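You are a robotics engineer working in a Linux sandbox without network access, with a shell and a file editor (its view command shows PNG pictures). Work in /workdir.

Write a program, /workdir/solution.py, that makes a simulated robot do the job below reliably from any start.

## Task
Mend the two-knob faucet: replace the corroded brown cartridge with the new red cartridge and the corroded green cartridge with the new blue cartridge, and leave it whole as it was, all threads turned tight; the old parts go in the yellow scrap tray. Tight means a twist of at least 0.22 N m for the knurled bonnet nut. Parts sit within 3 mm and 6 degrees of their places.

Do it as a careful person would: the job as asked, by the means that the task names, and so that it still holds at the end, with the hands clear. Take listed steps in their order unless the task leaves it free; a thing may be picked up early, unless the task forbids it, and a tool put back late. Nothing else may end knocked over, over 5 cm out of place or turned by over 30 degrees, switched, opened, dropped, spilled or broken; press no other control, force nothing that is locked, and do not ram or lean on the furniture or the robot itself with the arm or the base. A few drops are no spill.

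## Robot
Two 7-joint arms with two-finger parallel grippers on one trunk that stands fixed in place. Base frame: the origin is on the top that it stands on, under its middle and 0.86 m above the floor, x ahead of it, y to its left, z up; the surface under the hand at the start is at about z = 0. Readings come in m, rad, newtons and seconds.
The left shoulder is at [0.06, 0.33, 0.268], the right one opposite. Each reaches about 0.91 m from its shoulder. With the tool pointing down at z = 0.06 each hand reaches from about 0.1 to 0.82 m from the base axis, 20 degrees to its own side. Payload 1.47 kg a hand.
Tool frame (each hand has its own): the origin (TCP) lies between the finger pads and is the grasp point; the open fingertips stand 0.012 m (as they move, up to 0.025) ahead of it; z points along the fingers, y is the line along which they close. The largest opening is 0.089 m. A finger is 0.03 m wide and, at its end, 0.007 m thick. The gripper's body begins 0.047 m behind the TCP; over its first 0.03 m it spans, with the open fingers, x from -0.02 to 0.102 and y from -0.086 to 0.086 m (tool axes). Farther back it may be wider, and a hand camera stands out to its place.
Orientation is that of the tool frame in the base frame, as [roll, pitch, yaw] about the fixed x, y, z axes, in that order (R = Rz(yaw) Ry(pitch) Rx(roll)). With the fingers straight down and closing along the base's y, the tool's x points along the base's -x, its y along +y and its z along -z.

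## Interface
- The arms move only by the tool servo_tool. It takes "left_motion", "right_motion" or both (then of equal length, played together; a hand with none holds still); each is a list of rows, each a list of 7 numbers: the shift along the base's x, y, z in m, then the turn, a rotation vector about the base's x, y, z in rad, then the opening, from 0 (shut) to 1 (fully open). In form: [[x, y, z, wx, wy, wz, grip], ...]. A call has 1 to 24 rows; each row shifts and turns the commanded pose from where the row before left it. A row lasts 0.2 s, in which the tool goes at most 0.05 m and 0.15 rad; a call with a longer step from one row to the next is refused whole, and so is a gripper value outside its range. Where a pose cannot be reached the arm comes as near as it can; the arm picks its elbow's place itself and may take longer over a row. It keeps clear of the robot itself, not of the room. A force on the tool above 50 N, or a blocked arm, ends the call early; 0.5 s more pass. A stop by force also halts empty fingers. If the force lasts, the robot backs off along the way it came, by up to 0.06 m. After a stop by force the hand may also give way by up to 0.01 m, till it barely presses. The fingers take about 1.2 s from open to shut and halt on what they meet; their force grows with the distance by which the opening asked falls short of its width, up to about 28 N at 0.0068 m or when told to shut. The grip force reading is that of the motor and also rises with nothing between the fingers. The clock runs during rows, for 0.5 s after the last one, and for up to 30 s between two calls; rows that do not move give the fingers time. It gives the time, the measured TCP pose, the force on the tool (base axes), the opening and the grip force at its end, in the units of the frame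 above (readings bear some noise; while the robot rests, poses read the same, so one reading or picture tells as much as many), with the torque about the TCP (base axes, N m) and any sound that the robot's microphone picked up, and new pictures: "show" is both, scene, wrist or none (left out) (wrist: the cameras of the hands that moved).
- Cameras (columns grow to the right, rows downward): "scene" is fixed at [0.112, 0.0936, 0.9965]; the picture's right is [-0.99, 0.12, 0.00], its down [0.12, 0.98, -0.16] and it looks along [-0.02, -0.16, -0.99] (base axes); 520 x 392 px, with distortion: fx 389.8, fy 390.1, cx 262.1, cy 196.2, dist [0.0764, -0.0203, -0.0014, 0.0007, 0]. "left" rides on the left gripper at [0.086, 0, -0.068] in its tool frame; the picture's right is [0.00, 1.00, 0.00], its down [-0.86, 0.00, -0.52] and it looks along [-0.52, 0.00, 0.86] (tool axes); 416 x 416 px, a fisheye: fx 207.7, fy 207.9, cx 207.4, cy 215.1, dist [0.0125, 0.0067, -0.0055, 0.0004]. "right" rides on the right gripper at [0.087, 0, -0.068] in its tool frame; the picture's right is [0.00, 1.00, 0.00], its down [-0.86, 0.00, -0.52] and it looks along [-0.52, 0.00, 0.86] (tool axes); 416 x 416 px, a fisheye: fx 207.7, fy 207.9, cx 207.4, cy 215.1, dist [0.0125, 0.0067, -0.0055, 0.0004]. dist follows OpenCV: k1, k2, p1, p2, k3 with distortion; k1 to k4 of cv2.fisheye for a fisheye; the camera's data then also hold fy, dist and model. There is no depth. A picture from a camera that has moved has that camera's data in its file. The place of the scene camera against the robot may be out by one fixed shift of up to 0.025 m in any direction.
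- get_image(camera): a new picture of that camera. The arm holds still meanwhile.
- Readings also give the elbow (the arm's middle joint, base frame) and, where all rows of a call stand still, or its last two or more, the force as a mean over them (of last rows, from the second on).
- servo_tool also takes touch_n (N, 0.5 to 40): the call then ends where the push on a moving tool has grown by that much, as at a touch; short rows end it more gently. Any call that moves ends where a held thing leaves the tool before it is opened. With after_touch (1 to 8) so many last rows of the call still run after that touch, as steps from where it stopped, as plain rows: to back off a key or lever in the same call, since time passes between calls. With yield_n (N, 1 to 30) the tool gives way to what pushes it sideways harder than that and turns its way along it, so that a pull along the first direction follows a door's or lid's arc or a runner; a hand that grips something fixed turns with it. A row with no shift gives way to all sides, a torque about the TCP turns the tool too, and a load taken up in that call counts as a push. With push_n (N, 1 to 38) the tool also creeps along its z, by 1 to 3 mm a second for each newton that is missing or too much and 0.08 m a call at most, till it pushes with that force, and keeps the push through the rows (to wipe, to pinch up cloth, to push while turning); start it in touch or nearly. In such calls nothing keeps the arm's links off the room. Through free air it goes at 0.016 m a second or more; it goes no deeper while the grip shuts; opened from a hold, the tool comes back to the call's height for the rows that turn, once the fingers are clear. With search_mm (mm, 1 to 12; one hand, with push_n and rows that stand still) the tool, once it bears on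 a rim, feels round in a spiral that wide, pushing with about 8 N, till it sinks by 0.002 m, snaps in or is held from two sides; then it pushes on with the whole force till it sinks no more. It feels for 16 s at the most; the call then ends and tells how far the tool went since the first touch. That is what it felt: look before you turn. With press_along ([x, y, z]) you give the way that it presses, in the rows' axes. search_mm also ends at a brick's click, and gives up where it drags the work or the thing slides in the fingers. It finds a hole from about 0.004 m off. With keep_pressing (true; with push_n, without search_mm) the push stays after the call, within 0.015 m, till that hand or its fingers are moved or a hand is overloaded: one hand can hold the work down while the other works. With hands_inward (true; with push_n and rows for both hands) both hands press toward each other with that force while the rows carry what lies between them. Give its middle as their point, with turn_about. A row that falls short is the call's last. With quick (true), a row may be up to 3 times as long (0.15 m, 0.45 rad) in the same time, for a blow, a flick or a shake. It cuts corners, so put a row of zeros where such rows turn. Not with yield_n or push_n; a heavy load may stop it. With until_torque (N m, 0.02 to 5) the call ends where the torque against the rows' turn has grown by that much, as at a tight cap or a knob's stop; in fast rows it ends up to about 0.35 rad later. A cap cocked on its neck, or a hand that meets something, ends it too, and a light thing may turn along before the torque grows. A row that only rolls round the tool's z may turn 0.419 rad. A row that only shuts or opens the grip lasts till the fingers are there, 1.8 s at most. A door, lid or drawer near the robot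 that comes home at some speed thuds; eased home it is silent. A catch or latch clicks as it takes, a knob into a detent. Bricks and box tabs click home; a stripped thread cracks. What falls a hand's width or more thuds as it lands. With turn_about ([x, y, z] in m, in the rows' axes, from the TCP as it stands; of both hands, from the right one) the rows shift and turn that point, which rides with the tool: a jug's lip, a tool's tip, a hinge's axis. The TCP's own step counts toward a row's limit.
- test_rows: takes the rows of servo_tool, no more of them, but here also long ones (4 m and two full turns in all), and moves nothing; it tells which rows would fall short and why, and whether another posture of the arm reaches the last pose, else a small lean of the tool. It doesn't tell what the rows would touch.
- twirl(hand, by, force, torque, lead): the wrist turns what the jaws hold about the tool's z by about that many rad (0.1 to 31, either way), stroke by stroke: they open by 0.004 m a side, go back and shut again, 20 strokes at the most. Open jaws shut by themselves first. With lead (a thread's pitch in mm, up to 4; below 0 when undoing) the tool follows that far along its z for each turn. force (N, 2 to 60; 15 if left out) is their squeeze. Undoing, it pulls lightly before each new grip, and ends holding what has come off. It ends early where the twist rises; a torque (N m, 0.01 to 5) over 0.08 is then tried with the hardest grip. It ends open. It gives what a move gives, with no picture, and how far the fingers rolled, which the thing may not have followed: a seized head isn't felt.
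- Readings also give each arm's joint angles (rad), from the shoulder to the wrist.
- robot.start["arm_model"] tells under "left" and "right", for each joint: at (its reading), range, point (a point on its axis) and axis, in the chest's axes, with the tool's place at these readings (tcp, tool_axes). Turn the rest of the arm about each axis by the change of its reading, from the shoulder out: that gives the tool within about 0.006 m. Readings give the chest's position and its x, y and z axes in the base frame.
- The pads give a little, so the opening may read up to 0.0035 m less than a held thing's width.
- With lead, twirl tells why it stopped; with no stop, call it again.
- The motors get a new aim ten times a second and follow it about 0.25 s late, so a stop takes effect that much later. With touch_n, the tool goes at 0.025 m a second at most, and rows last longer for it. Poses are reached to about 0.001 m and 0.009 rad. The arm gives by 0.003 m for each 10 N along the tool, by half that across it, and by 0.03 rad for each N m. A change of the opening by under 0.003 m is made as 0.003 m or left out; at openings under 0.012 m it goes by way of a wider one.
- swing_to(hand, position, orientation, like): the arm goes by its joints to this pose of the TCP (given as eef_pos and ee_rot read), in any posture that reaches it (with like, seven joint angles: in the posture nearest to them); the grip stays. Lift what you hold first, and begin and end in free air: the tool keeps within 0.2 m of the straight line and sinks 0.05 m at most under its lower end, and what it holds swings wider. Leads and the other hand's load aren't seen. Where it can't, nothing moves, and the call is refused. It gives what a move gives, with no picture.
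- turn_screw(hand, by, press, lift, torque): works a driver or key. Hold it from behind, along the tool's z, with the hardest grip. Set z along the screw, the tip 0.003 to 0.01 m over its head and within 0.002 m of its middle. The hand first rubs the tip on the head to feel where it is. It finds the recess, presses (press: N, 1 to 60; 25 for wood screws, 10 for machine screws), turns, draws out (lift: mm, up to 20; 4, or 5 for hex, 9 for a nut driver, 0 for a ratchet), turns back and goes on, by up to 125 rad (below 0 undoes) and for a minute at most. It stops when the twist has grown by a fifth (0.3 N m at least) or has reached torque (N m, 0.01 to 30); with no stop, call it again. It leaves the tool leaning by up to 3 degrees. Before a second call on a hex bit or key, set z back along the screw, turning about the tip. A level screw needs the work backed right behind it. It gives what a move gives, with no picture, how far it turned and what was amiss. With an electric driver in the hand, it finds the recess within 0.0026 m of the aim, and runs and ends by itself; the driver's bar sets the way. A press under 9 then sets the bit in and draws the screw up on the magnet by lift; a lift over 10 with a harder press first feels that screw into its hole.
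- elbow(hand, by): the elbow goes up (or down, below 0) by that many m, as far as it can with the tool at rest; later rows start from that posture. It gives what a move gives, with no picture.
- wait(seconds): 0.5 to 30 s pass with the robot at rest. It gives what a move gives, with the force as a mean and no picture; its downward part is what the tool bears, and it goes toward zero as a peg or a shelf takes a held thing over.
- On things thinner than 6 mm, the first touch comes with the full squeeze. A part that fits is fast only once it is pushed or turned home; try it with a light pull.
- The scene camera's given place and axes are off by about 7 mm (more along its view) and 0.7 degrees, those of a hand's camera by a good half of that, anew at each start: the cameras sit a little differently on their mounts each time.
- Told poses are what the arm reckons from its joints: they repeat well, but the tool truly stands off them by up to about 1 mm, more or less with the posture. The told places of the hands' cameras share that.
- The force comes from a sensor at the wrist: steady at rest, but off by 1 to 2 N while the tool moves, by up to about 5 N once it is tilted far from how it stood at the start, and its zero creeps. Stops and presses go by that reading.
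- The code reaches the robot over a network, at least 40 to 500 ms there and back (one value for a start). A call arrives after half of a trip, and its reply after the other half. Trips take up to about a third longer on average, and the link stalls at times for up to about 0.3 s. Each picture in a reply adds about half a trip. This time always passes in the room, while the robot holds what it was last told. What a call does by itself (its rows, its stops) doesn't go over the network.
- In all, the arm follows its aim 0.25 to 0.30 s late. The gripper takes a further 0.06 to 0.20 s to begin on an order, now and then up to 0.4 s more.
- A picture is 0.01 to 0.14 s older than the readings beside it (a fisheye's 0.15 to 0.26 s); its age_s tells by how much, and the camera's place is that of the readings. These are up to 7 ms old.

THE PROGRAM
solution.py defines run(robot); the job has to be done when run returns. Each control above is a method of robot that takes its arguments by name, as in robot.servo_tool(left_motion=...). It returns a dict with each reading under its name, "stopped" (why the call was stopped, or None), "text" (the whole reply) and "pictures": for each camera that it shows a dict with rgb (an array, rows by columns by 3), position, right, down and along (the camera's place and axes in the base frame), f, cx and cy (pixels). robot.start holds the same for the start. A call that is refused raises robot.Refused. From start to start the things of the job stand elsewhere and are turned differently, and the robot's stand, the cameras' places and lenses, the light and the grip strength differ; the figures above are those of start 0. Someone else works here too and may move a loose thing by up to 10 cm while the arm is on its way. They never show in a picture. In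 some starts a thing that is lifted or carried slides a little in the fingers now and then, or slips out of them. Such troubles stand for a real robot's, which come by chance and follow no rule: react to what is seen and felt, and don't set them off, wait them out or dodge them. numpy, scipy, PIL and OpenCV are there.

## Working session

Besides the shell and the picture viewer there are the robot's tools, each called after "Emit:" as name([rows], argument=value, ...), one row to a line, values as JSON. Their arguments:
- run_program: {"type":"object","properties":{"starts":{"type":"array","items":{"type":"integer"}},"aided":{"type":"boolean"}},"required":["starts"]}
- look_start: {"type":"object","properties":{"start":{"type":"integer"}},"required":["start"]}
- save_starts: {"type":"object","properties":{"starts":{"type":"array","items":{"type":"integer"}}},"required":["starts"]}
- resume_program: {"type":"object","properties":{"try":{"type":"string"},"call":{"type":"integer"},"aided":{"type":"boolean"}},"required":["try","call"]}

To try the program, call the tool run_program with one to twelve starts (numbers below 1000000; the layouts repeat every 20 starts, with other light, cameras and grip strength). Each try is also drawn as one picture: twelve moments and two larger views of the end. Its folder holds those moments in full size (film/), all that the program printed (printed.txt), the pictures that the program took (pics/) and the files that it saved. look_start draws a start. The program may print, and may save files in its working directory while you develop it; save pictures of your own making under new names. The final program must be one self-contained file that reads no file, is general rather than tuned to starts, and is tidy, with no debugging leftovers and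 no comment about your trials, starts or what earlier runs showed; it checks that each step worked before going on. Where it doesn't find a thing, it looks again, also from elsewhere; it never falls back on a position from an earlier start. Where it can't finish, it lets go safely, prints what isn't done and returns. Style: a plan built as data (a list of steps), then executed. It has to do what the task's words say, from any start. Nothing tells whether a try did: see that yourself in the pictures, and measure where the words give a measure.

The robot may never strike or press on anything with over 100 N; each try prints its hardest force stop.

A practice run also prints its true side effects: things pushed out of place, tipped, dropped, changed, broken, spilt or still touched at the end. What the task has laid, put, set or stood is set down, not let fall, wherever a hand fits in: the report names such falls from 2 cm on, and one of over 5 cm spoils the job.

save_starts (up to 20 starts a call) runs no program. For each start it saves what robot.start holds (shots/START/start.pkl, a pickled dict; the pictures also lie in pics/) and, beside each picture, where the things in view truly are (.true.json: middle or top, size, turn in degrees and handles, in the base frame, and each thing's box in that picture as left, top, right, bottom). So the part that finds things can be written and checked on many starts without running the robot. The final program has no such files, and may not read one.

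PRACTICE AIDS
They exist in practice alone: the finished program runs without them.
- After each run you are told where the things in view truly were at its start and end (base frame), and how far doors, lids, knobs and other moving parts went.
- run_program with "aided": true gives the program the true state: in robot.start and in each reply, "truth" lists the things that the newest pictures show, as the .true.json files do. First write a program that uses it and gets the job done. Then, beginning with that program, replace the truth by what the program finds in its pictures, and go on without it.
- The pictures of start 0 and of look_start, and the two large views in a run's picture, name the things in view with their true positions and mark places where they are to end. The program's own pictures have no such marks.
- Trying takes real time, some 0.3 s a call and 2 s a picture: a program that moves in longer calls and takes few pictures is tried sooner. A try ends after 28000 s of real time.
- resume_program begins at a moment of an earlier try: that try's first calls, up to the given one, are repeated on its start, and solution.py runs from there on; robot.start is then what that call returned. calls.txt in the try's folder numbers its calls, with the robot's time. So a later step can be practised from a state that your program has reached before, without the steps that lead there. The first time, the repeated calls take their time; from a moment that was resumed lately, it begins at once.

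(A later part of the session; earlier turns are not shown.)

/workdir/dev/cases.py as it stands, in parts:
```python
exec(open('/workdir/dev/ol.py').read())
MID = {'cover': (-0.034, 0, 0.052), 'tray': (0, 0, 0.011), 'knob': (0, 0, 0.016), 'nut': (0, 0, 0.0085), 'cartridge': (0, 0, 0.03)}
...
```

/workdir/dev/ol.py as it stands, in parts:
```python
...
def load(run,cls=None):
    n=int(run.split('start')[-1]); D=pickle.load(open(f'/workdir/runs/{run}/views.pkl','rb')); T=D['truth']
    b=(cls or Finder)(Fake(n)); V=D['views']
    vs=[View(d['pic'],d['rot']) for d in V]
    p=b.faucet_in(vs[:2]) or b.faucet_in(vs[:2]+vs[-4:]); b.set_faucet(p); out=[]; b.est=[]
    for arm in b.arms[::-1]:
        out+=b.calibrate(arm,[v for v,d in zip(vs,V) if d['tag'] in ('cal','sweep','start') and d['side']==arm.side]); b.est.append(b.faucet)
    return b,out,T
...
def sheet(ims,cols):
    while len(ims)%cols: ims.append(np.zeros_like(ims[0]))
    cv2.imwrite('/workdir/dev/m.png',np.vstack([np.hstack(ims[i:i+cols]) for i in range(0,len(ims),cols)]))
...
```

```bash
cd /workdir; cat > /tmp/a.py <<'E'
exec(open('/workdir/dev/ol.py').read())
ims=[]
for run in ['045_start88','045_start87','045_start86']:
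    got=set()
    for f in sorted(glob.glob(f'/workdir/runs/{run}/v*.pkl')):
        d=pickle.load(open(f,'rb'))
        if d['gap']<0.001 and d['side'] not in got:
            got.add(d['side']); im=d['pic']['rgb'][:,:,::-1].copy()
            im=cv2.resize(im[150:400,90:330],None,fx=2,fy=2,interpolation=cv2.INTER_CUBIC)
            cv2.putText(im,f'{run} {f[-8:-4]} {d["side"]} {d["gap"]}',(2,14),0,0.5,(0,255,255),1); ims.append(im)
sheet(ims,3)
E
python3 /tmp/a.py; grep -B1 -A12 "> hold_board right" runs/045_start8[678]/log.txt | head -5;  grep -n "touch_n': 3}" runs/045_start8[0-9]/log.txt | sed 's/  */ /g' | cut -c1-130 | grep " r t" | head -40
```

```text
runs/045_start86/log.txt-    < sight_faucet [ 0.3354 -0.03    0.    ] yaw 0.000 ERR [-0.6  1. ] tyaw -90.0
runs/045_start86/log.txt:    > hold_board right cpu14
runs/045_start86/log.txt-       #257 r t388  1  [ 0.3547 -0.09    0.1903] j7 -2.46  F [-0.1, 0.4, -0.3] Tz -0.02 g 0.0221  
runs/045_start86/log.txt-       #258 r t393 swing_to 1  [ 0.2797 -0.0838  0.2195] j0.8 -0.5 0.0 2.5 0.0 1.1 0.9 OFF 0.04 F [-0.3, 0.1, -0.5] Tz -0.03 g 0.0221  
runs/045_start86/log.txt-       #259 r t395 swing_to 1  [ 0.3359 -0.0828  0.1684] j0.7 -0.4 -0.1 2.7 0.6 0.7 1.7 OFF 0.01 F [-0.5, 0.8, -0.2] Tz -0.07 g 0.0221  
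runs/045_start80/log.txt:312: #350 r t434 1 {'touch_n': 3} [ 0.2868 -0.0316 0.1189] j7 1.80 F [-0.1, -0.4, 0.9] Tz 0.02 g 0.0219 s
runs/045_start80/log.txt:1001: #1114 r t1350 1 {'touch_n': 3} [0.2871 0.0709 0.1476] j7 -0.52 F [-0.8, -0.2, 1.3] Tz 0.03 g 0.0 st
runs/045_start80/log.txt:1042: #1161 r t1403 1 {'touch_n': 3} [ 0.2876 -0.031 0.1476] j7 2.48 F [-1.7, -0.7, 1.2] Tz 0.02 g 0.0 st
runs/045_start81/log.txt:263: #313 r t381 1 {'touch_n': 3} [0.3362 0.0165 0.1188] j7 1.74 F [0.4, 0.3, 1.4] Tz 0.01 g 0.0221 stopp
runs/045_start81/log.txt:432: #511 r t642 1 {'touch_n': 3} [0.337 0.0158 0.1126] j7 1.69 F [-0.2, -0.2, 1.5] Tz 0.0 g 0.0221 stopp
runs/045_start81/log.txt:608: #717 r t874 1 {'touch_n': 3} [0.3375 0.0152 0.1125] j7 1.70 F [-0.8, 0.0, 1.6] Tz -0.01 g 0.0224 sto
runs/045_start81/log.txt:736: #892 r t1075 1 {'touch_n': 3} [0.3382 0.0159 0.1125] j7 1.70 F [-0.7, 0.1, 1.6] Tz 0.0 g 0.0224 stop
runs/045_start82/log.txt:399: #525 r t737 1 {'touch_n': 3} [0.2884 0.017 0.1185] j7 1.83 F [-0.1, -1.1, 1.4] Tz 0.0 g 0.022 stoppe
runs/045_start82/log.txt:573: #729 r t1046 1 {'touch_n': 3} [0.2873 0.0168 0.1124] j7 1.78 F [-0.4, -1.9, 1.5] Tz -0.03 g 0.022 st
runs/045_start83/log.txt:237: #292 r t358 1 {'touch_n': 3} [0.3374 0.067 0.118 ] j7 1.81 F [0.2, 0.3, 0.6] Tz 0.0 g 0.0221 stopped
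runs/045_start85/log.txt:281: #325 r t520 1 {'touch_n': 3} [ 0.2863 -0.0339 0.1185] j7 1.82 F [0.2, -0.3, 0.8] Tz 0.02 g 0.0219 st
runs/045_start86/log.txt:218: #271 r t417 1 {'touch_n': 3} [ 0.335 -0.0821 0.1182] j7 1.58 F [0.1, 1.2, 0.0] Tz -0.04 g 0.0221 sto
runs/045_start86/log.txt:659: #776 r t1183 1 {'touch_n': 3} [ 0.3368 -0.0822 0.1361] j7 -0.85 F [-0.4, 0.7, 0.0] Tz -0.03 g 0.0 st
runs/045_start86/log.txt:886: #995 r t1545 1 {'touch_n': 3} [ 0.337 -0.0812 0.147 ] j7 -0.84 F [-0.2, 0.6, -0.3] Tz -0.03 g 0.0 st
runs/045_start87/log.txt:343: #382 r t562 1 {'touch_n': 3} [ 0.2863 -0.1339 0.1193] j7 1.62 F [-0.7, -0.1, 0.5] Tz -0.04 g 0.022 s
runs/045_start87/log.txt:513: #580 r t840 1 {'touch_n': 3} [ 0.2867 -0.1338 0.1128] j7 1.60 F [-0.9, 0.1, 1.2] Tz -0.04 g 0.0217 s
runs/045_start87/log.txt:588: #684 r t983 1 {'touch_n': 3} [ 0.2868 -0.0289 0.1369] j7 -2.21 F [0.5, -0.2, 0.4] Tz -0.02 g 0.0 sto
runs/045_start87/log.txt:809: #924 r t1311 1 {'touch_n': 3} [ 0.2863 -0.1309 0.149 ] j7 -2.42 F [0.2, 0.5, 0.6] Tz -0.02 g 0.0 sto
runs/045_start87/log.txt:938: #1106 r t1542 1 {'touch_n': 3} [ 0.2859 -0.1305 0.1367] j7 -0.85 F [0.3, -0.4, 0.9] Tz -0.02 g 0.0 s
runs/045_start87/log.txt:1132: #1285 r t1809 1 {'touch_n': 3} [ 0.2865 -0.0275 0.1478] j7 2.49 F [0.1, -1.1, 2.0] Tz -0.06 g 0.0 s
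runs/045_start87/log.txt:1177: #1335 r t1884 1 {'touch_n': 3} [ 0.2866 -0.1299 0.1479] j7 2.27 F [-0.2, -0.5, 1.7] Tz -0.04 g 0.0 
runs/045_start88/log.txt:218: #271 r t339 1 {'touch_n': 3} [ 0.3362 -0.0831 0.1213] j7 1.58 F [0.2, -0.5, 0.7] Tz -0.01 g 0.0221 s
runs/045_start88/log.txt:394: #483 r t618 1 {'touch_n': 3} [ 0.3361 -0.0855 0.1146] j7 1.53 F [-0.3, -1.0, 1.0] Tz -0.02 g 0.0208 
runs/045_start88/log.txt:703: #847 r t1077 1 {'touch_n': 3} [ 0.3351 -0.0813 0.1389] j7 -0.84 F [-0.2, 0.2, 0.5] Tz 0.02 g 0.0 sto
runs/045_start88/log.txt:785: #966 r t1205 1 {'touch_n': 3} [ 0.3373 -0.0798 0.1391] j7 -2.41 F [-0.2, 0.0, 0.6] Tz 0.01 g 0.0 sto
runs/045_start88/log.txt:866: #1084 r t1335 1 {'touch_n': 3} [ 0.3379 -0.08 0.139 ] j7 -2.42 F [-0.4, -0.4, 1.5] Tz 0.01 g 0.0 sto
runs/045_start88/log.txt:944: #1199 r t1454 1 {'touch_n': 3} [ 0.3383 -0.0809 0.139 ] j7 -2.41 F [-0.2, -0.6, 1.2] Tz 0.01 g 0.0 s
runs/045_start88/log.txt:1028: #1333 r t1594 1 {'touch_n': 3} [ 0.3384 -0.0802 0.1392] j7 -2.41 F [0.3, -0.2, 1.3] Tz 0.01 g 0.0 s
runs/045_start88/log.txt:1104: #1445 r t1718 1 {'touch_n': 3} [ 0.3384 -0.0803 0.1389] j7 -2.42 F [-0.3, -0.7, 1.2] Tz 0.0 g 0.0 s
runs/045_start88/log.txt:1185: #1563 r t1847 1 {'touch_n': 3} [ 0.3394 -0.0794 0.1389] j7 -2.41 F [0.1, -0.5, 1.2] Tz 0.01 g 0.0 s
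runs/045_start89/log.txt:308: #363 r t448 1 {'touch_n': 3} [ 0.3361 -0.0338 0.1183] j7 1.63 F [0.4, -0.6, 1.6] Tz 0.02 g 0.0219 st
runs/045_start89/log.txt:479: #563 r t698 1 {'touch_n': 3} [ 0.3374 -0.0332 0.1119] j7 1.60 F [0.2, -0.1, 1.2] Tz 0.0 g 0.0219 sto
runs/045_start89/log.txt:978: #1103 r t1343 1 {'touch_n': 3} [0.3352 0.0693 0.1469] j7 -0.59 F [0.2, -0.2, 0.8] Tz -0.01 g 0.0 sto
runs/045_start89/log.txt:1019: #1149 r t1397 1 {'touch_n': 3} [ 0.3365 -0.0303 0.1472] j7 2.39 F [0.2, 0.0, 2.3] Tz -0.01 g 0.0 st
```

View /workdir/dev/m.png

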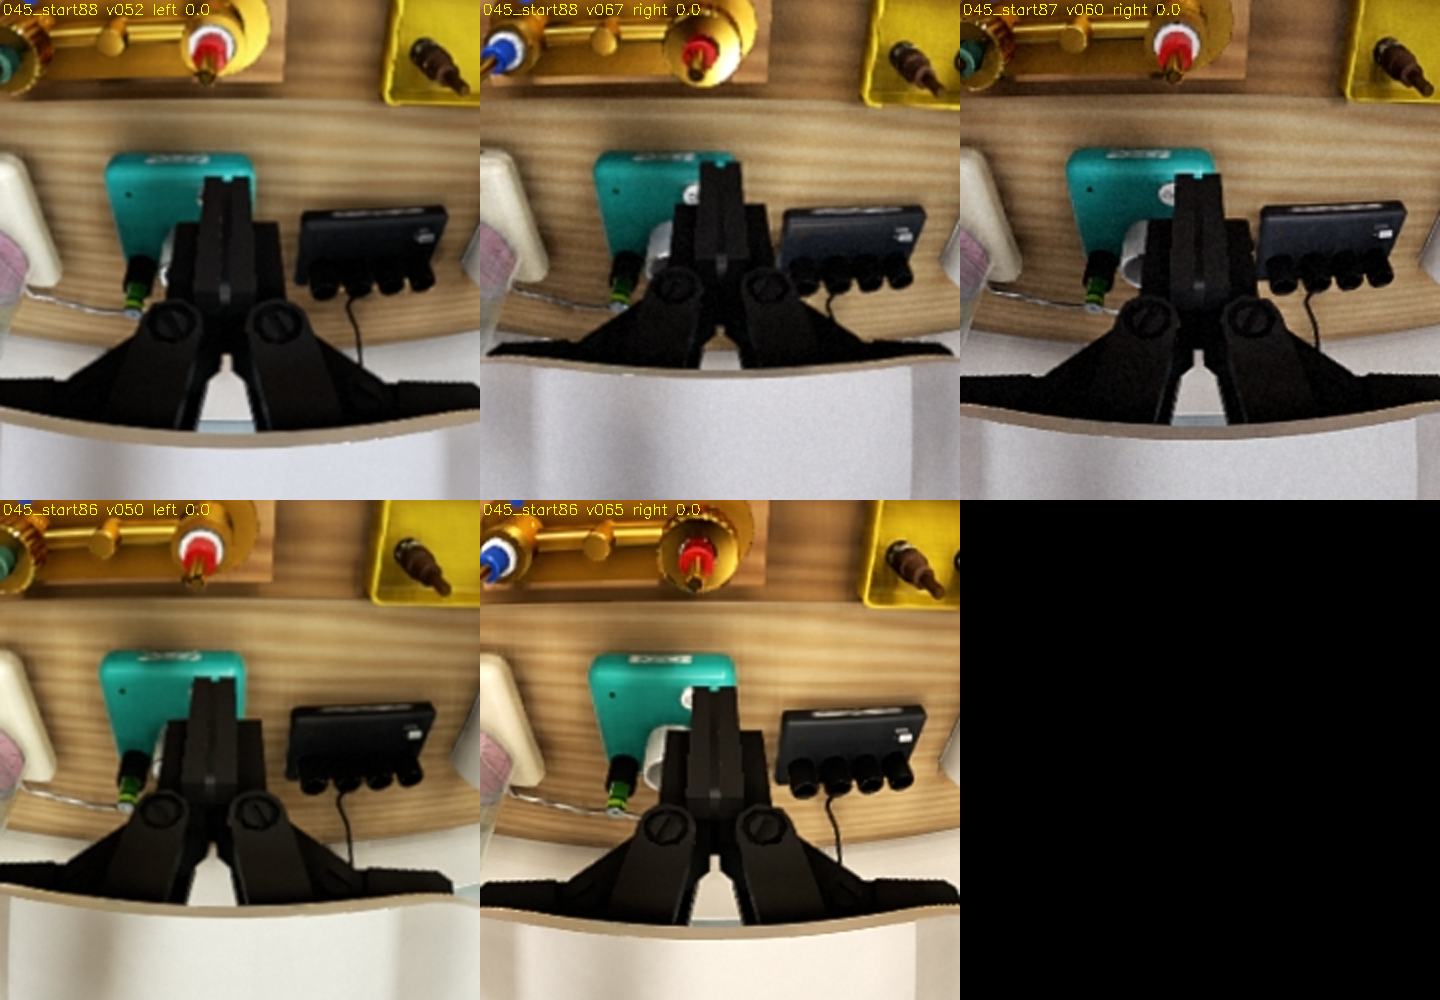

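```bash
cd /workdir; W=260 dev/L 045_start84 "stand_up', 'red" | head -125
```

```text
===== ('stand_up', 'red cartridge') calls 178 t 212.9 real 09:06:18
> stand_up red cartridge
  > park red cartridge
  > pick red cartridge
    > take_up red cartridge 
       #179 r t216 1 [0.1893 -0.2215 0.17 ] j7 2.19 F [-0.1, 0.1, -0.1] Tz -0.01 g 0.0308 
       #180 r t219 swing_to 1 [0.288 -0.1816 0.1969] j0.6 -0.7 0.0 2.8 -0.0 1.1 -0.2 OFF 0.01 F [0.0, 0.2, 0.2] Tz -0.02 g 0.0308 
       #181 r t223 swing_to 1 [0.4093 -0.1486 0.1654] j0.5 -0.2 -0.0 2.5 -0.1 0.8 -2.5 OFF 0.02 F [-0.5, 0.4, 0.3] Tz -0.02 g 0.0308 
       #183 r t227 2 {'touch_n': 8} [0.4088 -0.1494 0.0888] j7 -2.50 F [-0.1, -0.1, 0.3] Tz -0.01 g 0.0308 
      > confirm right red cartridge
         view 32 
      < confirm (True, 'q 0.80', '[0.421 -0.15 0.026] tilt 53 ERR [-1.7 1.1 0.3] tt 50 ty -87.0')
      > lower_around right red cartridge 
         #186 r t229 1 [0.4088 -0.1503 0.0889] j7 -2.56 F [-0.4, 0.0, -0.2] Tz -0.01 g 0.0308 
         #187 r t230 1 [0.4088 -0.1503 0.0889] j7 -2.57 F [-0.6, 0.2, 0.2] Tz -0.01 g 0.0308 
         #188 r t231 1 [0.4088 -0.1503 0.0889] j7 -2.57 F [-0.4, 0.1, 0.2] Tz -0.01 g 0.0308 
         #189 r t234 1 {'touch_n': 5} [0.408 -0.1499 0.0437] j7 -2.54 F [-0.4, 0.3, 0.1] Tz -0.02 g 0.0308 
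         #190 r t234 1 [0.4088 -0.1499 0.0439] j7 -2.54 F [-0.2, 0.3, 0.2] Tz -0.01 g 0.0308 
       #191 r t236 1 [0.4089 -0.15 0.0438] j7 -2.54 F [-0.1, 0.4, 0.2] Tz -0.01 g 0.0199 
       #192 r t237 3 [0.4085 -0.1494 0.0635] j7 -2.56 F [0.1, -0.2, -0.1] Tz -0.01 g 0.0199 
  > park red cartridge
     #194 r t241 11 [0.2993 0.0372 0.1745] j0.7 -0.2 0.3 2.5 0.4 0.6 -1.6 F [0.1, -0.1, 0.2] Tz 0.0 g 0.0195 
     #195 r t250 7 {'touch_n': 8} [0.2319 0.1546 0.0688] j0.7 0.3 0.6 2.4 1.2 -0.0 -1.5 F [-0.1, 0.2, 0.0] Tz -0.03 g 0.0195 
    > set_down right 
       #196 r t252 3 {'touch_n': 2.5} [0.2324 0.1538 0.0458] j7 -1.76 F [-0.2, 0.1, 0.0] Tz -0.03 g 0.0195 TOUCH 
       #197 r t253 1 [0.2321 0.1544 0.0469] j7 -1.75 F [0.0, -0.1, 0.0] Tz -0.01 g 0.0308 
       #198 r t254 3 [0.2316 0.1547 0.091] j7 -1.35 F [-0.4, 0.3, 0.4] Tz -0.03 g 0.0308 
    > confirm right red cartridge
       view 33 
    < confirm (True, 'q 0.78', '[0.232 0.155 0.022] tilt 90 ERR [-0.3 2.2 0.3] tt 90 ty 179.0')
  > pick red cartridge
    > take_up red cartridge 
       #202 r t257 2 [0.2316 0.154 0.169] j7 -0.96 F [-0.1, 0.2, 0.3] Tz -0.02 g 0.0308 
       #203 r t259 swing_to 1 [0.2917 -0.0055 0.2161] j0.7 -0.4 0.2 2.6 0.3 0.8 -1.4 OFF 0.02 F [0.1, 0.5, 0.1] Tz -0.01 g 0.0308 
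       #204 r t260 swing_to 1 [0.2803 -0.2086 0.2342] j0.5 -0.8 -0.0 2.7 -0.0 1.3 -1.8 OFF 0.01 F [-0.6, 0.2, 0.2] Tz -0.02 g 0.0308 
       #205 r t262 swing_to 1 [0.3362 -0.3823 0.2695] j-0.1 -0.7 -0.0 2.5 -0.0 1.3 -2.2 OFF 0.04 F [-0.5, 0.2, 0.3] Tz -0.01 g 0.0308 
       #206 r t265 swing_to 1 [0.26 -0.5698 0.3001] j-0.8 -0.6 -0.0 2.4 -0.0 1.4 -2.6 OFF 0.06 F [-0.4, 0.2, 0.2] Tz -0.01 g 0.0308 
       #208 r t266 1 [0.26 -0.5698 0.3001] j7 -2.59 F [-0.6, 0.3, 0.1] Tz -0.01 g 0.0308 
       #209 l t267 1 [0.2603 0.5697 0.2997] j7 -2.59 F [0.0, 0.0, -0.4] Tz 0.01 g 0.0308 
       #210 l t270 swing_to 1 [0.3432 0.3347 0.2241] j0.1 -0.4 -0.0 2.4 -0.2 1.4 -1.5 OFF 0.01 F [0.6, 0.9, -1.5] Tz 0.07 g 0.0308 
       #211 l t272 swing_to 1 [0.2317 0.1542 0.1682] j1.0 -0.2 0.1 2.5 -0.3 1.5 -0.4 OFF 0.04 F [2.4, 0.0, -1.3] Tz 0.24 g 0.0308 
       #213 l t276 2 {'touch_n': 8} [0.2318 0.153 0.0889] j7 -0.31 F [2.1, -0.1, -1.5] Tz 0.2 g 0.0308 
      > confirm left red cartridge
         view 34 
      < confirm (True, 'q 0.76', '[0.231 0.153 0.022] tilt 90 ERR [-0.7 0.3 0.3] tt 90 ty 179.0')
      > lower_around left red cartridge 
         #216 l t278 1 [0.2313 0.1509 0.0889] j7 -0.31 F [2.6, -0.2, -1.5] Tz 0.25 g 0.0308 
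         #217 l t279 1 [0.2313 0.1522 0.0886] j7 -0.31 F [2.3, -0.4, -1.4] Tz 0.22 g 0.0308 
         #218 l t282 1 {'touch_n': 5} [0.2311 0.1525 0.0432] j7 -0.26 F [2.4, -0.1, -1.3] Tz 0.23 g 0.0308 
         #219 l t283 1 [0.2319 0.1513 0.0434] j7 -0.26 F [2.3, 0.1, -1.1] Tz 0.23 g 0.0308 
         #220 l t284 1 [0.2308 0.1513 0.0441] j7 -0.25 F [2.5, -0.1, -1.5] Tz 0.24 g 0.0308 
       #221 l t285 1 [0.2308 0.1513 0.044] j7 -0.25 F [2.6, -0.1, -1.4] Tz 0.25 g 0.0195 
       #222 l t286 3 [0.2307 0.1519 0.0638] j7 -0.28 F [2.7, -0.6, -1.4] Tz 0.26 g 0.0195 
  > park red cartridge
     #224 l t292 17 [0.2415 0.0801 0.0693] j0.5 -0.0 -0.1 2.8 1.2 1.0 -2.7 F [-1.6, 0.9, -3.1] Tz 0.23 g 0.0195 
    > set_down left 
       #225 l t294 3 {'touch_n': 2.5} [0.242 0.0796 0.0444] j7 -2.78 F [-1.4, 0.5, -2.0] Tz 0.17 g 0.0199 TOUCH 
       #226 l t295 1 [0.2419 0.0796 0.0443] j7 -2.78 F [-1.5, 0.7, -2.7] Tz 0.2 g 0.0308 
       #227 l t296 3 [0.241 0.0797 0.0888] j7 -2.61 F [-1.6, 0.6, -3.0] Tz 0.2 g 0.0308 
    > confirm left red cartridge
       view 35 
    < confirm (True, 'q 0.47', '[0.231 0.06 0.042] tilt 0 ERR [-0.8 -0.7 0.] tt 0 ty 162.0')
===== ('stand_up', 'blue cartridge') calls 229 t 297.4 real 09:07:55
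> stand_up blue cartridge
  > park blue cartridge
  > pick blue cartridge
    > take_up blue cartridge 
       #231 l t299 2 [0.2412 0.0801 0.1675] j7 -2.32 F [-1.6, 0.6, -2.9] Tz 0.2 g 0.0308 
       #233 l t300 1 [0.2409 0.0798 0.197] j7 -2.23 F [-1.5, 0.5, -2.9] Tz 0.18 g 0.0308 
       #235 l t302 1 [0.2415 0.0797 0.2372] j7 -2.12 F [-1.5, 0.5, -2.7] Tz 0.18 g 0.0308 
       GLIDE left [0.2415 0.0797 0.2372] -> [0.1469 -0.2218 0.0714]
       noway left [0.1469 -0.2218 0.0714] wrist [-0.0812 -0.226 0.1735] x [0.4 0. 0.9]
       GLIDE left [0.2415 0.0797 0.2372] -> [0.1467 -0.2218 0.073]
       GLIDE left [0.2415 0.0797 0.2372] -> [0.1468 -0.2218 0.0742]
       #236 l t305 swing_to 1 [0.2599 -0.0513 0.2329] j0.8 -0.0 -0.0 2.1 0.7 1.3 -2.1 OFF 0.05 F [-0.6, 1.4, -2.7] Tz 0.16 g 0.0308 
       REFUSED swing_to it found no way there; nothing moved
       REFUSED swing_to it found no way there; nothing moved
       #238 l t306 1 [0.2598 -0.0508 0.2392] j7 -2.10 F [-0.9, 0.8, -3.0] Tz 0.11 g 0.0308 
       REFUSED swing_to it found no way there; nothing moved
       GLIDE left [0.2598 -0.0508 0.2392] -> [0.1732 -0.2214 0.0765]
       #240 l t309 8 [0.1873 -0.1927 0.1599] j1.0 0.4 0.2 1.8 0.4 1.2 -2.1 F [0.0, 1.3, -2.5] Tz 0.1 g 0.0308 ['left hand out of reach, approached as far as the arm can: row 8 (row 8: the arm would meet the other arm; short by 0.032 m and 0.087 rad)']
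       TROUBLE the left hand did not get through
     TROUBLE the left hand did not get through
   TROUBLE the left hand did not get through
> back_off 
   #241 l t310 2 [0.1874 -0.1925 0.1612] j7 -2.08 F [0.0, 1.2, -2.7] Tz 0.1 g 0.0308 ['left hand out of reach, approached as far as the arm can: row 1 (row 1: the arm would meet the other arm; short by 0.009 m and 0.0 rad)']
> stand_up blue cartridge
  > park blue cartridge
  > pick blue cartridge
    > take_up blue cartridge 
         test: left hand FS: row 1 (row 1: the arm would meet the other arm; short by 0.008 m and 0.0 rad; noposture; it does with the tool turned by [-0.227, -0.
         test: left hand FS: row 1 (row 1: the arm would meet the other arm; short by 0.038 m and 0.0 rad; noposture; it does with the tool turned by [-0.227, -0.
         test: left hand FS: row 1 (row 1: the arm would meet the other arm; short by 0.078 m and 0.0 rad; another posture of the arm reaches the last pose)
       GLIDE left [0.1874 -0.1925 0.1612] -> [0.1469 -0.2218 0.0714]
       noway left [0.1469 -0.2218 0.0714] wrist [-0.0812 -0.226 0.1735] x [0.4 0. 0.9]
         test: left hand FS: row 1 (row 1: the arm would meet the other arm; short by 0.008 m and 0.0 rad; noposture; it does with the tool turned by [-0.227, -0.
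         test: left hand FS: row 1 (row 1: the arm would meet the other arm; short by 0.038 m and 0.0 rad; noposture; it does with the tool turned by [-0.227, -0.
         test: left hand FS: row 1 (row 1: the arm would meet the other arm; short by 0.078 m and 0.0 rad; another posture of the arm reaches the last pose)
       GLIDE left [0.1874 -0.1925 0.1612] -> [0.1467 -0.2218 0.073]
       noway left [0.1467 -0.2218 0.073] wrist [-0.0701 -0.2258 0.1973] x [0.5 0. 0.9]
         test: left hand FS: row 1 (row 1: the arm would meet the other arm; short by 0.008 m and 0.0 rad; noposture; it does with the tool turned by [-0.227, -0.
         test: left hand FS: row 1 (row 1: the arm would meet the other arm; short by 0.038 m and 0.0 rad; noposture; it does with the tool turned by [-0.227, -0.
         test: left hand FS: row 1 (row 1: the arm would meet the other arm; short by 0.078 m and 0.0 rad; another posture of the arm reaches the last pose)
       GLIDE left [0.1874 -0.1925 0.1612] -> [0.1468 -0.2218 0.0742]
       noway left [0.1468 -0.2218 0.0742] wrist [-0.0565 -0.2256 0.2197] x [0.6 0. 0.8]
         test: left hand FS: row 1 (row 1: the arm would meet the other arm; short by 0.008 m and 0.0 rad; noposture; it does with the tool turned by [-0.227, -0.
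       REFUSED swing_to it found no way there; nothing moved
         test: left hand FS: row 1 (row 1: the arm would meet the other arm; short by 0.038 m and 0.0 rad; noposture; it does with the tool turned by [-0.227, -0.
       REFUSED swing_to it found no way there; nothing moved
         test: left hand FS: row 1 (row 1: the arm would meet the other arm; short by 0.078 m and 0.0 rad; another posture of the arm reaches the last pose)
       REFUSED swing_to it found no way there; nothing moved
       GLIDE left [0.1874 -0.1925 0.1612] -> [0.1732 -0.2214 0.0765]
         test: left hand FS: row 2 (row 2: the arm would meet the other arm; short by 0.088 m and 0.087 rad; another posture of the arm reaches the last pose)
         test: left hand FS: row 4, 5, 6 (row 4: the arm would meet the other arm; short by 0.047 m and 0.0 rad; another posture of the arm reaches the last pose)
         test: left hand FS: row 4, 5, 6 (row 4: the arm would meet the other arm; short by 0.039 m and 0.0 rad; another posture of the arm reaches the last pose)
         test: left hand FS: row 4, 5, 6 (row 4: the arm would meet the other arm; short by 0.047 m and 0.0 rad; another posture of the arm reaches the last pose)
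       noway left [0.1732 -0.2214 0.0765] wrist [0.2819 -0.2194 0.3016] x [-0.9 -0. 0.4]
         test: left hand FS: row 1 (row 1: the arm would meet the other arm; short by 0.008 m and 0.0 rad; noposture; it does with the tool turned by [-0.227, -0.
       REFUSED swing_to it found no way there; nothing moved
         test: left hand FS: row 1 (row 1: the arm would meet the other arm; short by 0.038 m and 0.0 rad; noposture; it does with the tool turned by [-0.227, -0.
       REFUSED swing_to it found no way there; nothing moved
         test: left hand FS: row 1 (row 1: the arm would meet the other arm; short by 0.078 m and 0.0 rad; another posture of the arm reaches the last pose)
       REFUSED swing_to it found no way there; nothing moved
       GLIDE left [0.1874 -0.1925 0.1612] -> [0.1761 -0.2213 0.0767]
       #262 l t318 2 [0.1874 -0.1925 0.1611] j7 -2.08 F [0.0, 1.4, -2.4] Tz 0.11 g 0.0308 ['left hand out of reach, approached as far as the arm can: row 2 (row 2: the arm would meet the other arm; short by 0.031 m and 0.105 rad)']
```

```bash
cd /workdir; W=520 dev/L 045_start81 "insert', 'red" | grep -E "SLIDE|HELD|FAUCET|press|TROUBLE|TOUCH|search" | head -32; echo; W=520 dev/L 045_start87 "insert', 'blue" | grep -E "SLIDE|HELD|FAUCET|press|TROUBLE|TOUCH|search" | head -18
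```

```text
         TROUBLE the left hand did not get through
       TROUBLE the left hand did not get through
     TROUBLE the left hand did not get through
   TROUBLE the left hand did not get through
   view 58 HELD red cartridge [0.337 0.12 0.121] tilt 0 ERR [-1. -0.2 0.3] tt 0 ty -44.0
   FAUCET [0.3368 0.0682 0. ] yaw -0.000 ERR [0.8 -1.8] ty -90.0
     #613 l t754 1 {'touch_n': 2.5} [0.3367 0.1188 0.1309] j7 -2.48 F [0.6, 0.2, 1.3] Tz -0.02 g 0.0148 TOUCH 
     #614 l t772 3 {'push_n': 8, 'search_mm': 3} [0.3382 0.1231 0.1193] j7 -2.50 F [-1.4, -4.7, 9.2] Tz -0.17 g 0.0148 ['the left tool went since the first touch: [0.0015, 0.0038, -0.011]']
   #622 l SLIDE -0.0145 28 [0.3382 0.1231 0.1193] -> [0.3394 0.1221 0.1161] g 0.0148 119:14/2 118:19/1 118:21/2 117:28/4 116:26/3 116:27/0 116:29/2 116:10/5
  > press red cartridge
     #633 l t789 1 {'touch_n': 3} [0.3372 0.1191 0.1485] j7 -2.48 F [0.9, -0.8, 1.7] Tz 0.0 g 0.0 TOUCH 
     #646 l SLIDE -0.02 35 [0.3372 0.1191 0.1485] -> [0.3358 0.1166 0.1476] g 0.0 148:6/1 148:12/4 148:14/1 148:20/2 148:24/4 148:26/3 148:29/2 148:31/2 148:32/2 148:33/0 147:35/1 147:37/2 148:2/1
  < press (0.0118, False)
       #674 l SLIDE 0.048 13 [0.3363 0.1207 0.1072] -> [0.3373 0.1176 0.1158] g 0.0199 107:-4/3 109:-8/3 112:-6/1 113:-8/3 115:-13/1 116:-16/2 116:-4/2
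       #683 l SLIDE -0.0086 20 [0.3373 0.1176 0.1158] -> [0.3365 0.1196 0.1078] g 0.0199 115:-2/2 112:-2/3 109:-3/2 108:4/2 108:8/3 108:14/3 108:18/4 108:23/4 108:1/1
       TROUBLE the red cartridge does not come off
       #717 r t874 1 {'touch_n': 3} [0.3375 0.0152 0.1125] j7 1.70 F [-0.8, 0.0, 1.6] Tz -0.01 g 0.0224 TOUCH 
         #743 l SLIDE 0.048 42 [0.3381 0.119 0.1072] -> [0.3459 0.1129 0.1564] g 0.0199 107:-4/5(16) 107:-8/2(16) 110:-12/2(18) 112:-13/1(20) 114:-15/1(20) 116:-16/0(20) 118:-16/0(20) 126:0/2(17) 129:0/1(17) 131:0/1(17) 134:-0/2(17) 136:-0/2(17) 140:-0/2(17) 142:-0/1(17) 144:0/2(17) 147:-0/1(17) 149:-0/2(17) 152:0/2(17) 154:0/2(17) 156:-0/1(17)
         #752 l t916 3 {'touch_n': 2.5} [0.2715 -0.0519 0.0566] j7 2.17 F [1.2, -0.6, 1.0] Tz -0.02 g 0.0199 TOUCH 
   TROUBLE the red cartridge does not sit home
   view 67 HELD red cartridge [0.336 0.12 0.121] tilt 0 ERR [-0.7 -0.3 -0.6] tt 0 ty -74.0
   FAUCET [0.3375 0.0688 0. ] yaw 0.001 ERR [0.5 -1.2] ty -90.0
     #789 l t960 1 {'touch_n': 2.5} [0.3378 0.1197 0.1306] j7 -2.50 F [1.3, -1.0, 0.0] Tz -0.02 g 0.0148 TOUCH 
     #790 l t971 3 {'push_n': 8, 'search_mm': 3} [0.3373 0.1177 0.1221] j7 -2.47 F [-0.6, -2.6, 0.6] Tz -0.03 g 0.0151 it sank and bears again, or is held from two sides ['the left tool went since the first touch: [-0.0003, -0.0024, -0.0078]']
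   #801 l SLIDE -0.0172 28 [0.3373 0.1177 0.1221] -> [0.3397 0.1198 0.1144] g 0.0148 122:6/3 122:12/4 122:15/3 122:18/4 121:21/2 119:20/2 117:23/2 116:25/3 115:28/3 114:29/1 114:-0/4
  > press red cartridge
     #812 l t991 1 {'touch_n': 3} [0.3379 0.1197 0.147] j7 -2.50 F [0.9, -0.9, 1.2] Tz -0.01 g 0.0 TOUCH 
     #825 l SLIDE -0.02 35 [0.3379 0.1197 0.147] -> [0.3373 0.1185 0.1461] g 0.0 147:5/0 147:12/4 147:14/3 147:19/3 147:22/2 146:26/4 146:29/2 146:30/1 146:32/2 146:33/1 146:35/2 146:36/1 146:1/1
  < press (0.0103, False)
       #850 l SLIDE 0.048 13 [0.3379 0.12 0.107] -> [0.3389 0.1183 0.1167] g 0.0199 108:-6/2 110:-7/1 112:-8/3 115:-9/2 115:-13/1 117:-16/2 117:-7/1
       #859 l SLIDE -0.0097 20 [0.3389 0.1183 0.1167] -> [0.3383 0.1204 0.1085] g 0.0199 116:-3/3 113:-2/3 109:-4/1 109:2/2 109:8/3 109:11/2 108:14/3 108:20/3 108:0/1
       TROUBLE the red cartridge does not come off

   view 74 HELD blue cartridge [0.287 -0.13 0.121] tilt 0 ERR [-0.8 -0.2 0.] tt 1 ty -3.0
   FAUCET [0.2869 -0.0796 0. ] yaw -0.003 ERR [-0.1 -0.6] ty -90.0
     #905 r t1289 1 {'touch_n': 2.5} [0.288 -0.1306 0.1276] j7 -2.32 F [1.9, 1.2, -2.7] Tz -0.03 g 0.0148 TOUCH 
   #917 r SLIDE -0.0226 28 [0.288 -0.1306 0.1276] -> [0.2898 -0.1313 0.1164] g 0.0148 128:2/1 128:9/4 126:10/2 125:10/1 124:13/1 123:19/2 122:19/0 120:20/0 119:24/3 118:25/0 116:28/2 116:-3/3
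  > press blue cartridge
     #924 r t1311 1 {'touch_n': 3} [0.2863 -0.1309 0.149] j7 -2.42 F [0.2, 0.5, 0.6] Tz -0.02 g 0.0 TOUCH 
     #938 r SLIDE -0.02 35 [0.2863 -0.1309 0.149] -> [0.2851 -0.1289 0.147] g 0.0 149:5/3 148:11/4 148:13/1 148:17/3 148:22/3 148:25/2 148:27/2 148:28/1 148:30/2 148:32/3 147:32/1 147:34/2 147:36/1 147:1/1
  < press (0.0112, False)
       #965 r SLIDE 0.048 13 [0.286 -0.1306 0.1078] -> [0.2871 -0.1276 0.1163] g 0.0201 108:-4/1 110:-8/3 113:-8/2 114:-9/4 116:-12/1 116:-15/0 116:-5/4
       #974 r SLIDE -0.0085 20 [0.2871 -0.1276 0.1163] -> [0.2857 -0.1297 0.108] g 0.0201 116:-2/4 111:-5/2 109:-2/3 109:5/5 109:8/4 109:13/3 109:17/3 108:22/4 108:-0/1
       TROUBLE the blue cartridge does not come off
       #1009 l t1414 1 {'touch_n': 3} [0.2873 -0.027 0.1119] j7 1.79 F [-0.1, 0.0, -0.6] Tz 0.0 g 0.0217 TOUCH 
         #1034 r SLIDE 0.048 42 [0.2876 -0.1304 0.1072] -> [0.2928 -0.1289 0.1567] g 0.0201 107:-5/3(14) 108:-10/2(14) 111:-12/1(16) 113:-14/1(17) 114:-15/2(17) 116:-16/0(18) 119:-16/2(18) 127:-0/0(1)!(left hand): the force on the tool passed its limit at 50 N (the readings are from after the [] 129:-0/1(-0) 132:-1/1(-0) 135:-0/0(-0) 136:-0/1(-0) 140:-0/1(-0) 142:-0/0(-0) 144:-0/0(-0) 146:-1/1(-0) 149:-1/1(-0) 152:-1/0(-0) 154:-0/0(-0) 157:-0/0(-0)
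         #1043 r t1462 3 {'touch_n': 2.5} [0.2895 0.0408 0.0572] j7 2.13 F [0.4, -0.5, 0.8] Tz -0.03 g 0.0201 TOUCH 
   TROUBLE the blue cartridge does not sit home
   view 83 HELD blue cartridge [0.286 -0.13 0.121] tilt 0 ERR [0.6 0.1 -0.6] tt 1 ty 22.0
   FAUCET [0.2867 -0.0798 0. ] yaw -0.007 ERR [-0.3 -0.8] ty -90.0
     #1079 r t1513 1 {'touch_n': 2.5} [0.2865 -0.1301 0.1271] j7 -0.78 F [1.5, 1.2, -3.3] Tz -0.02 g 0.0148 TOUCH 
```

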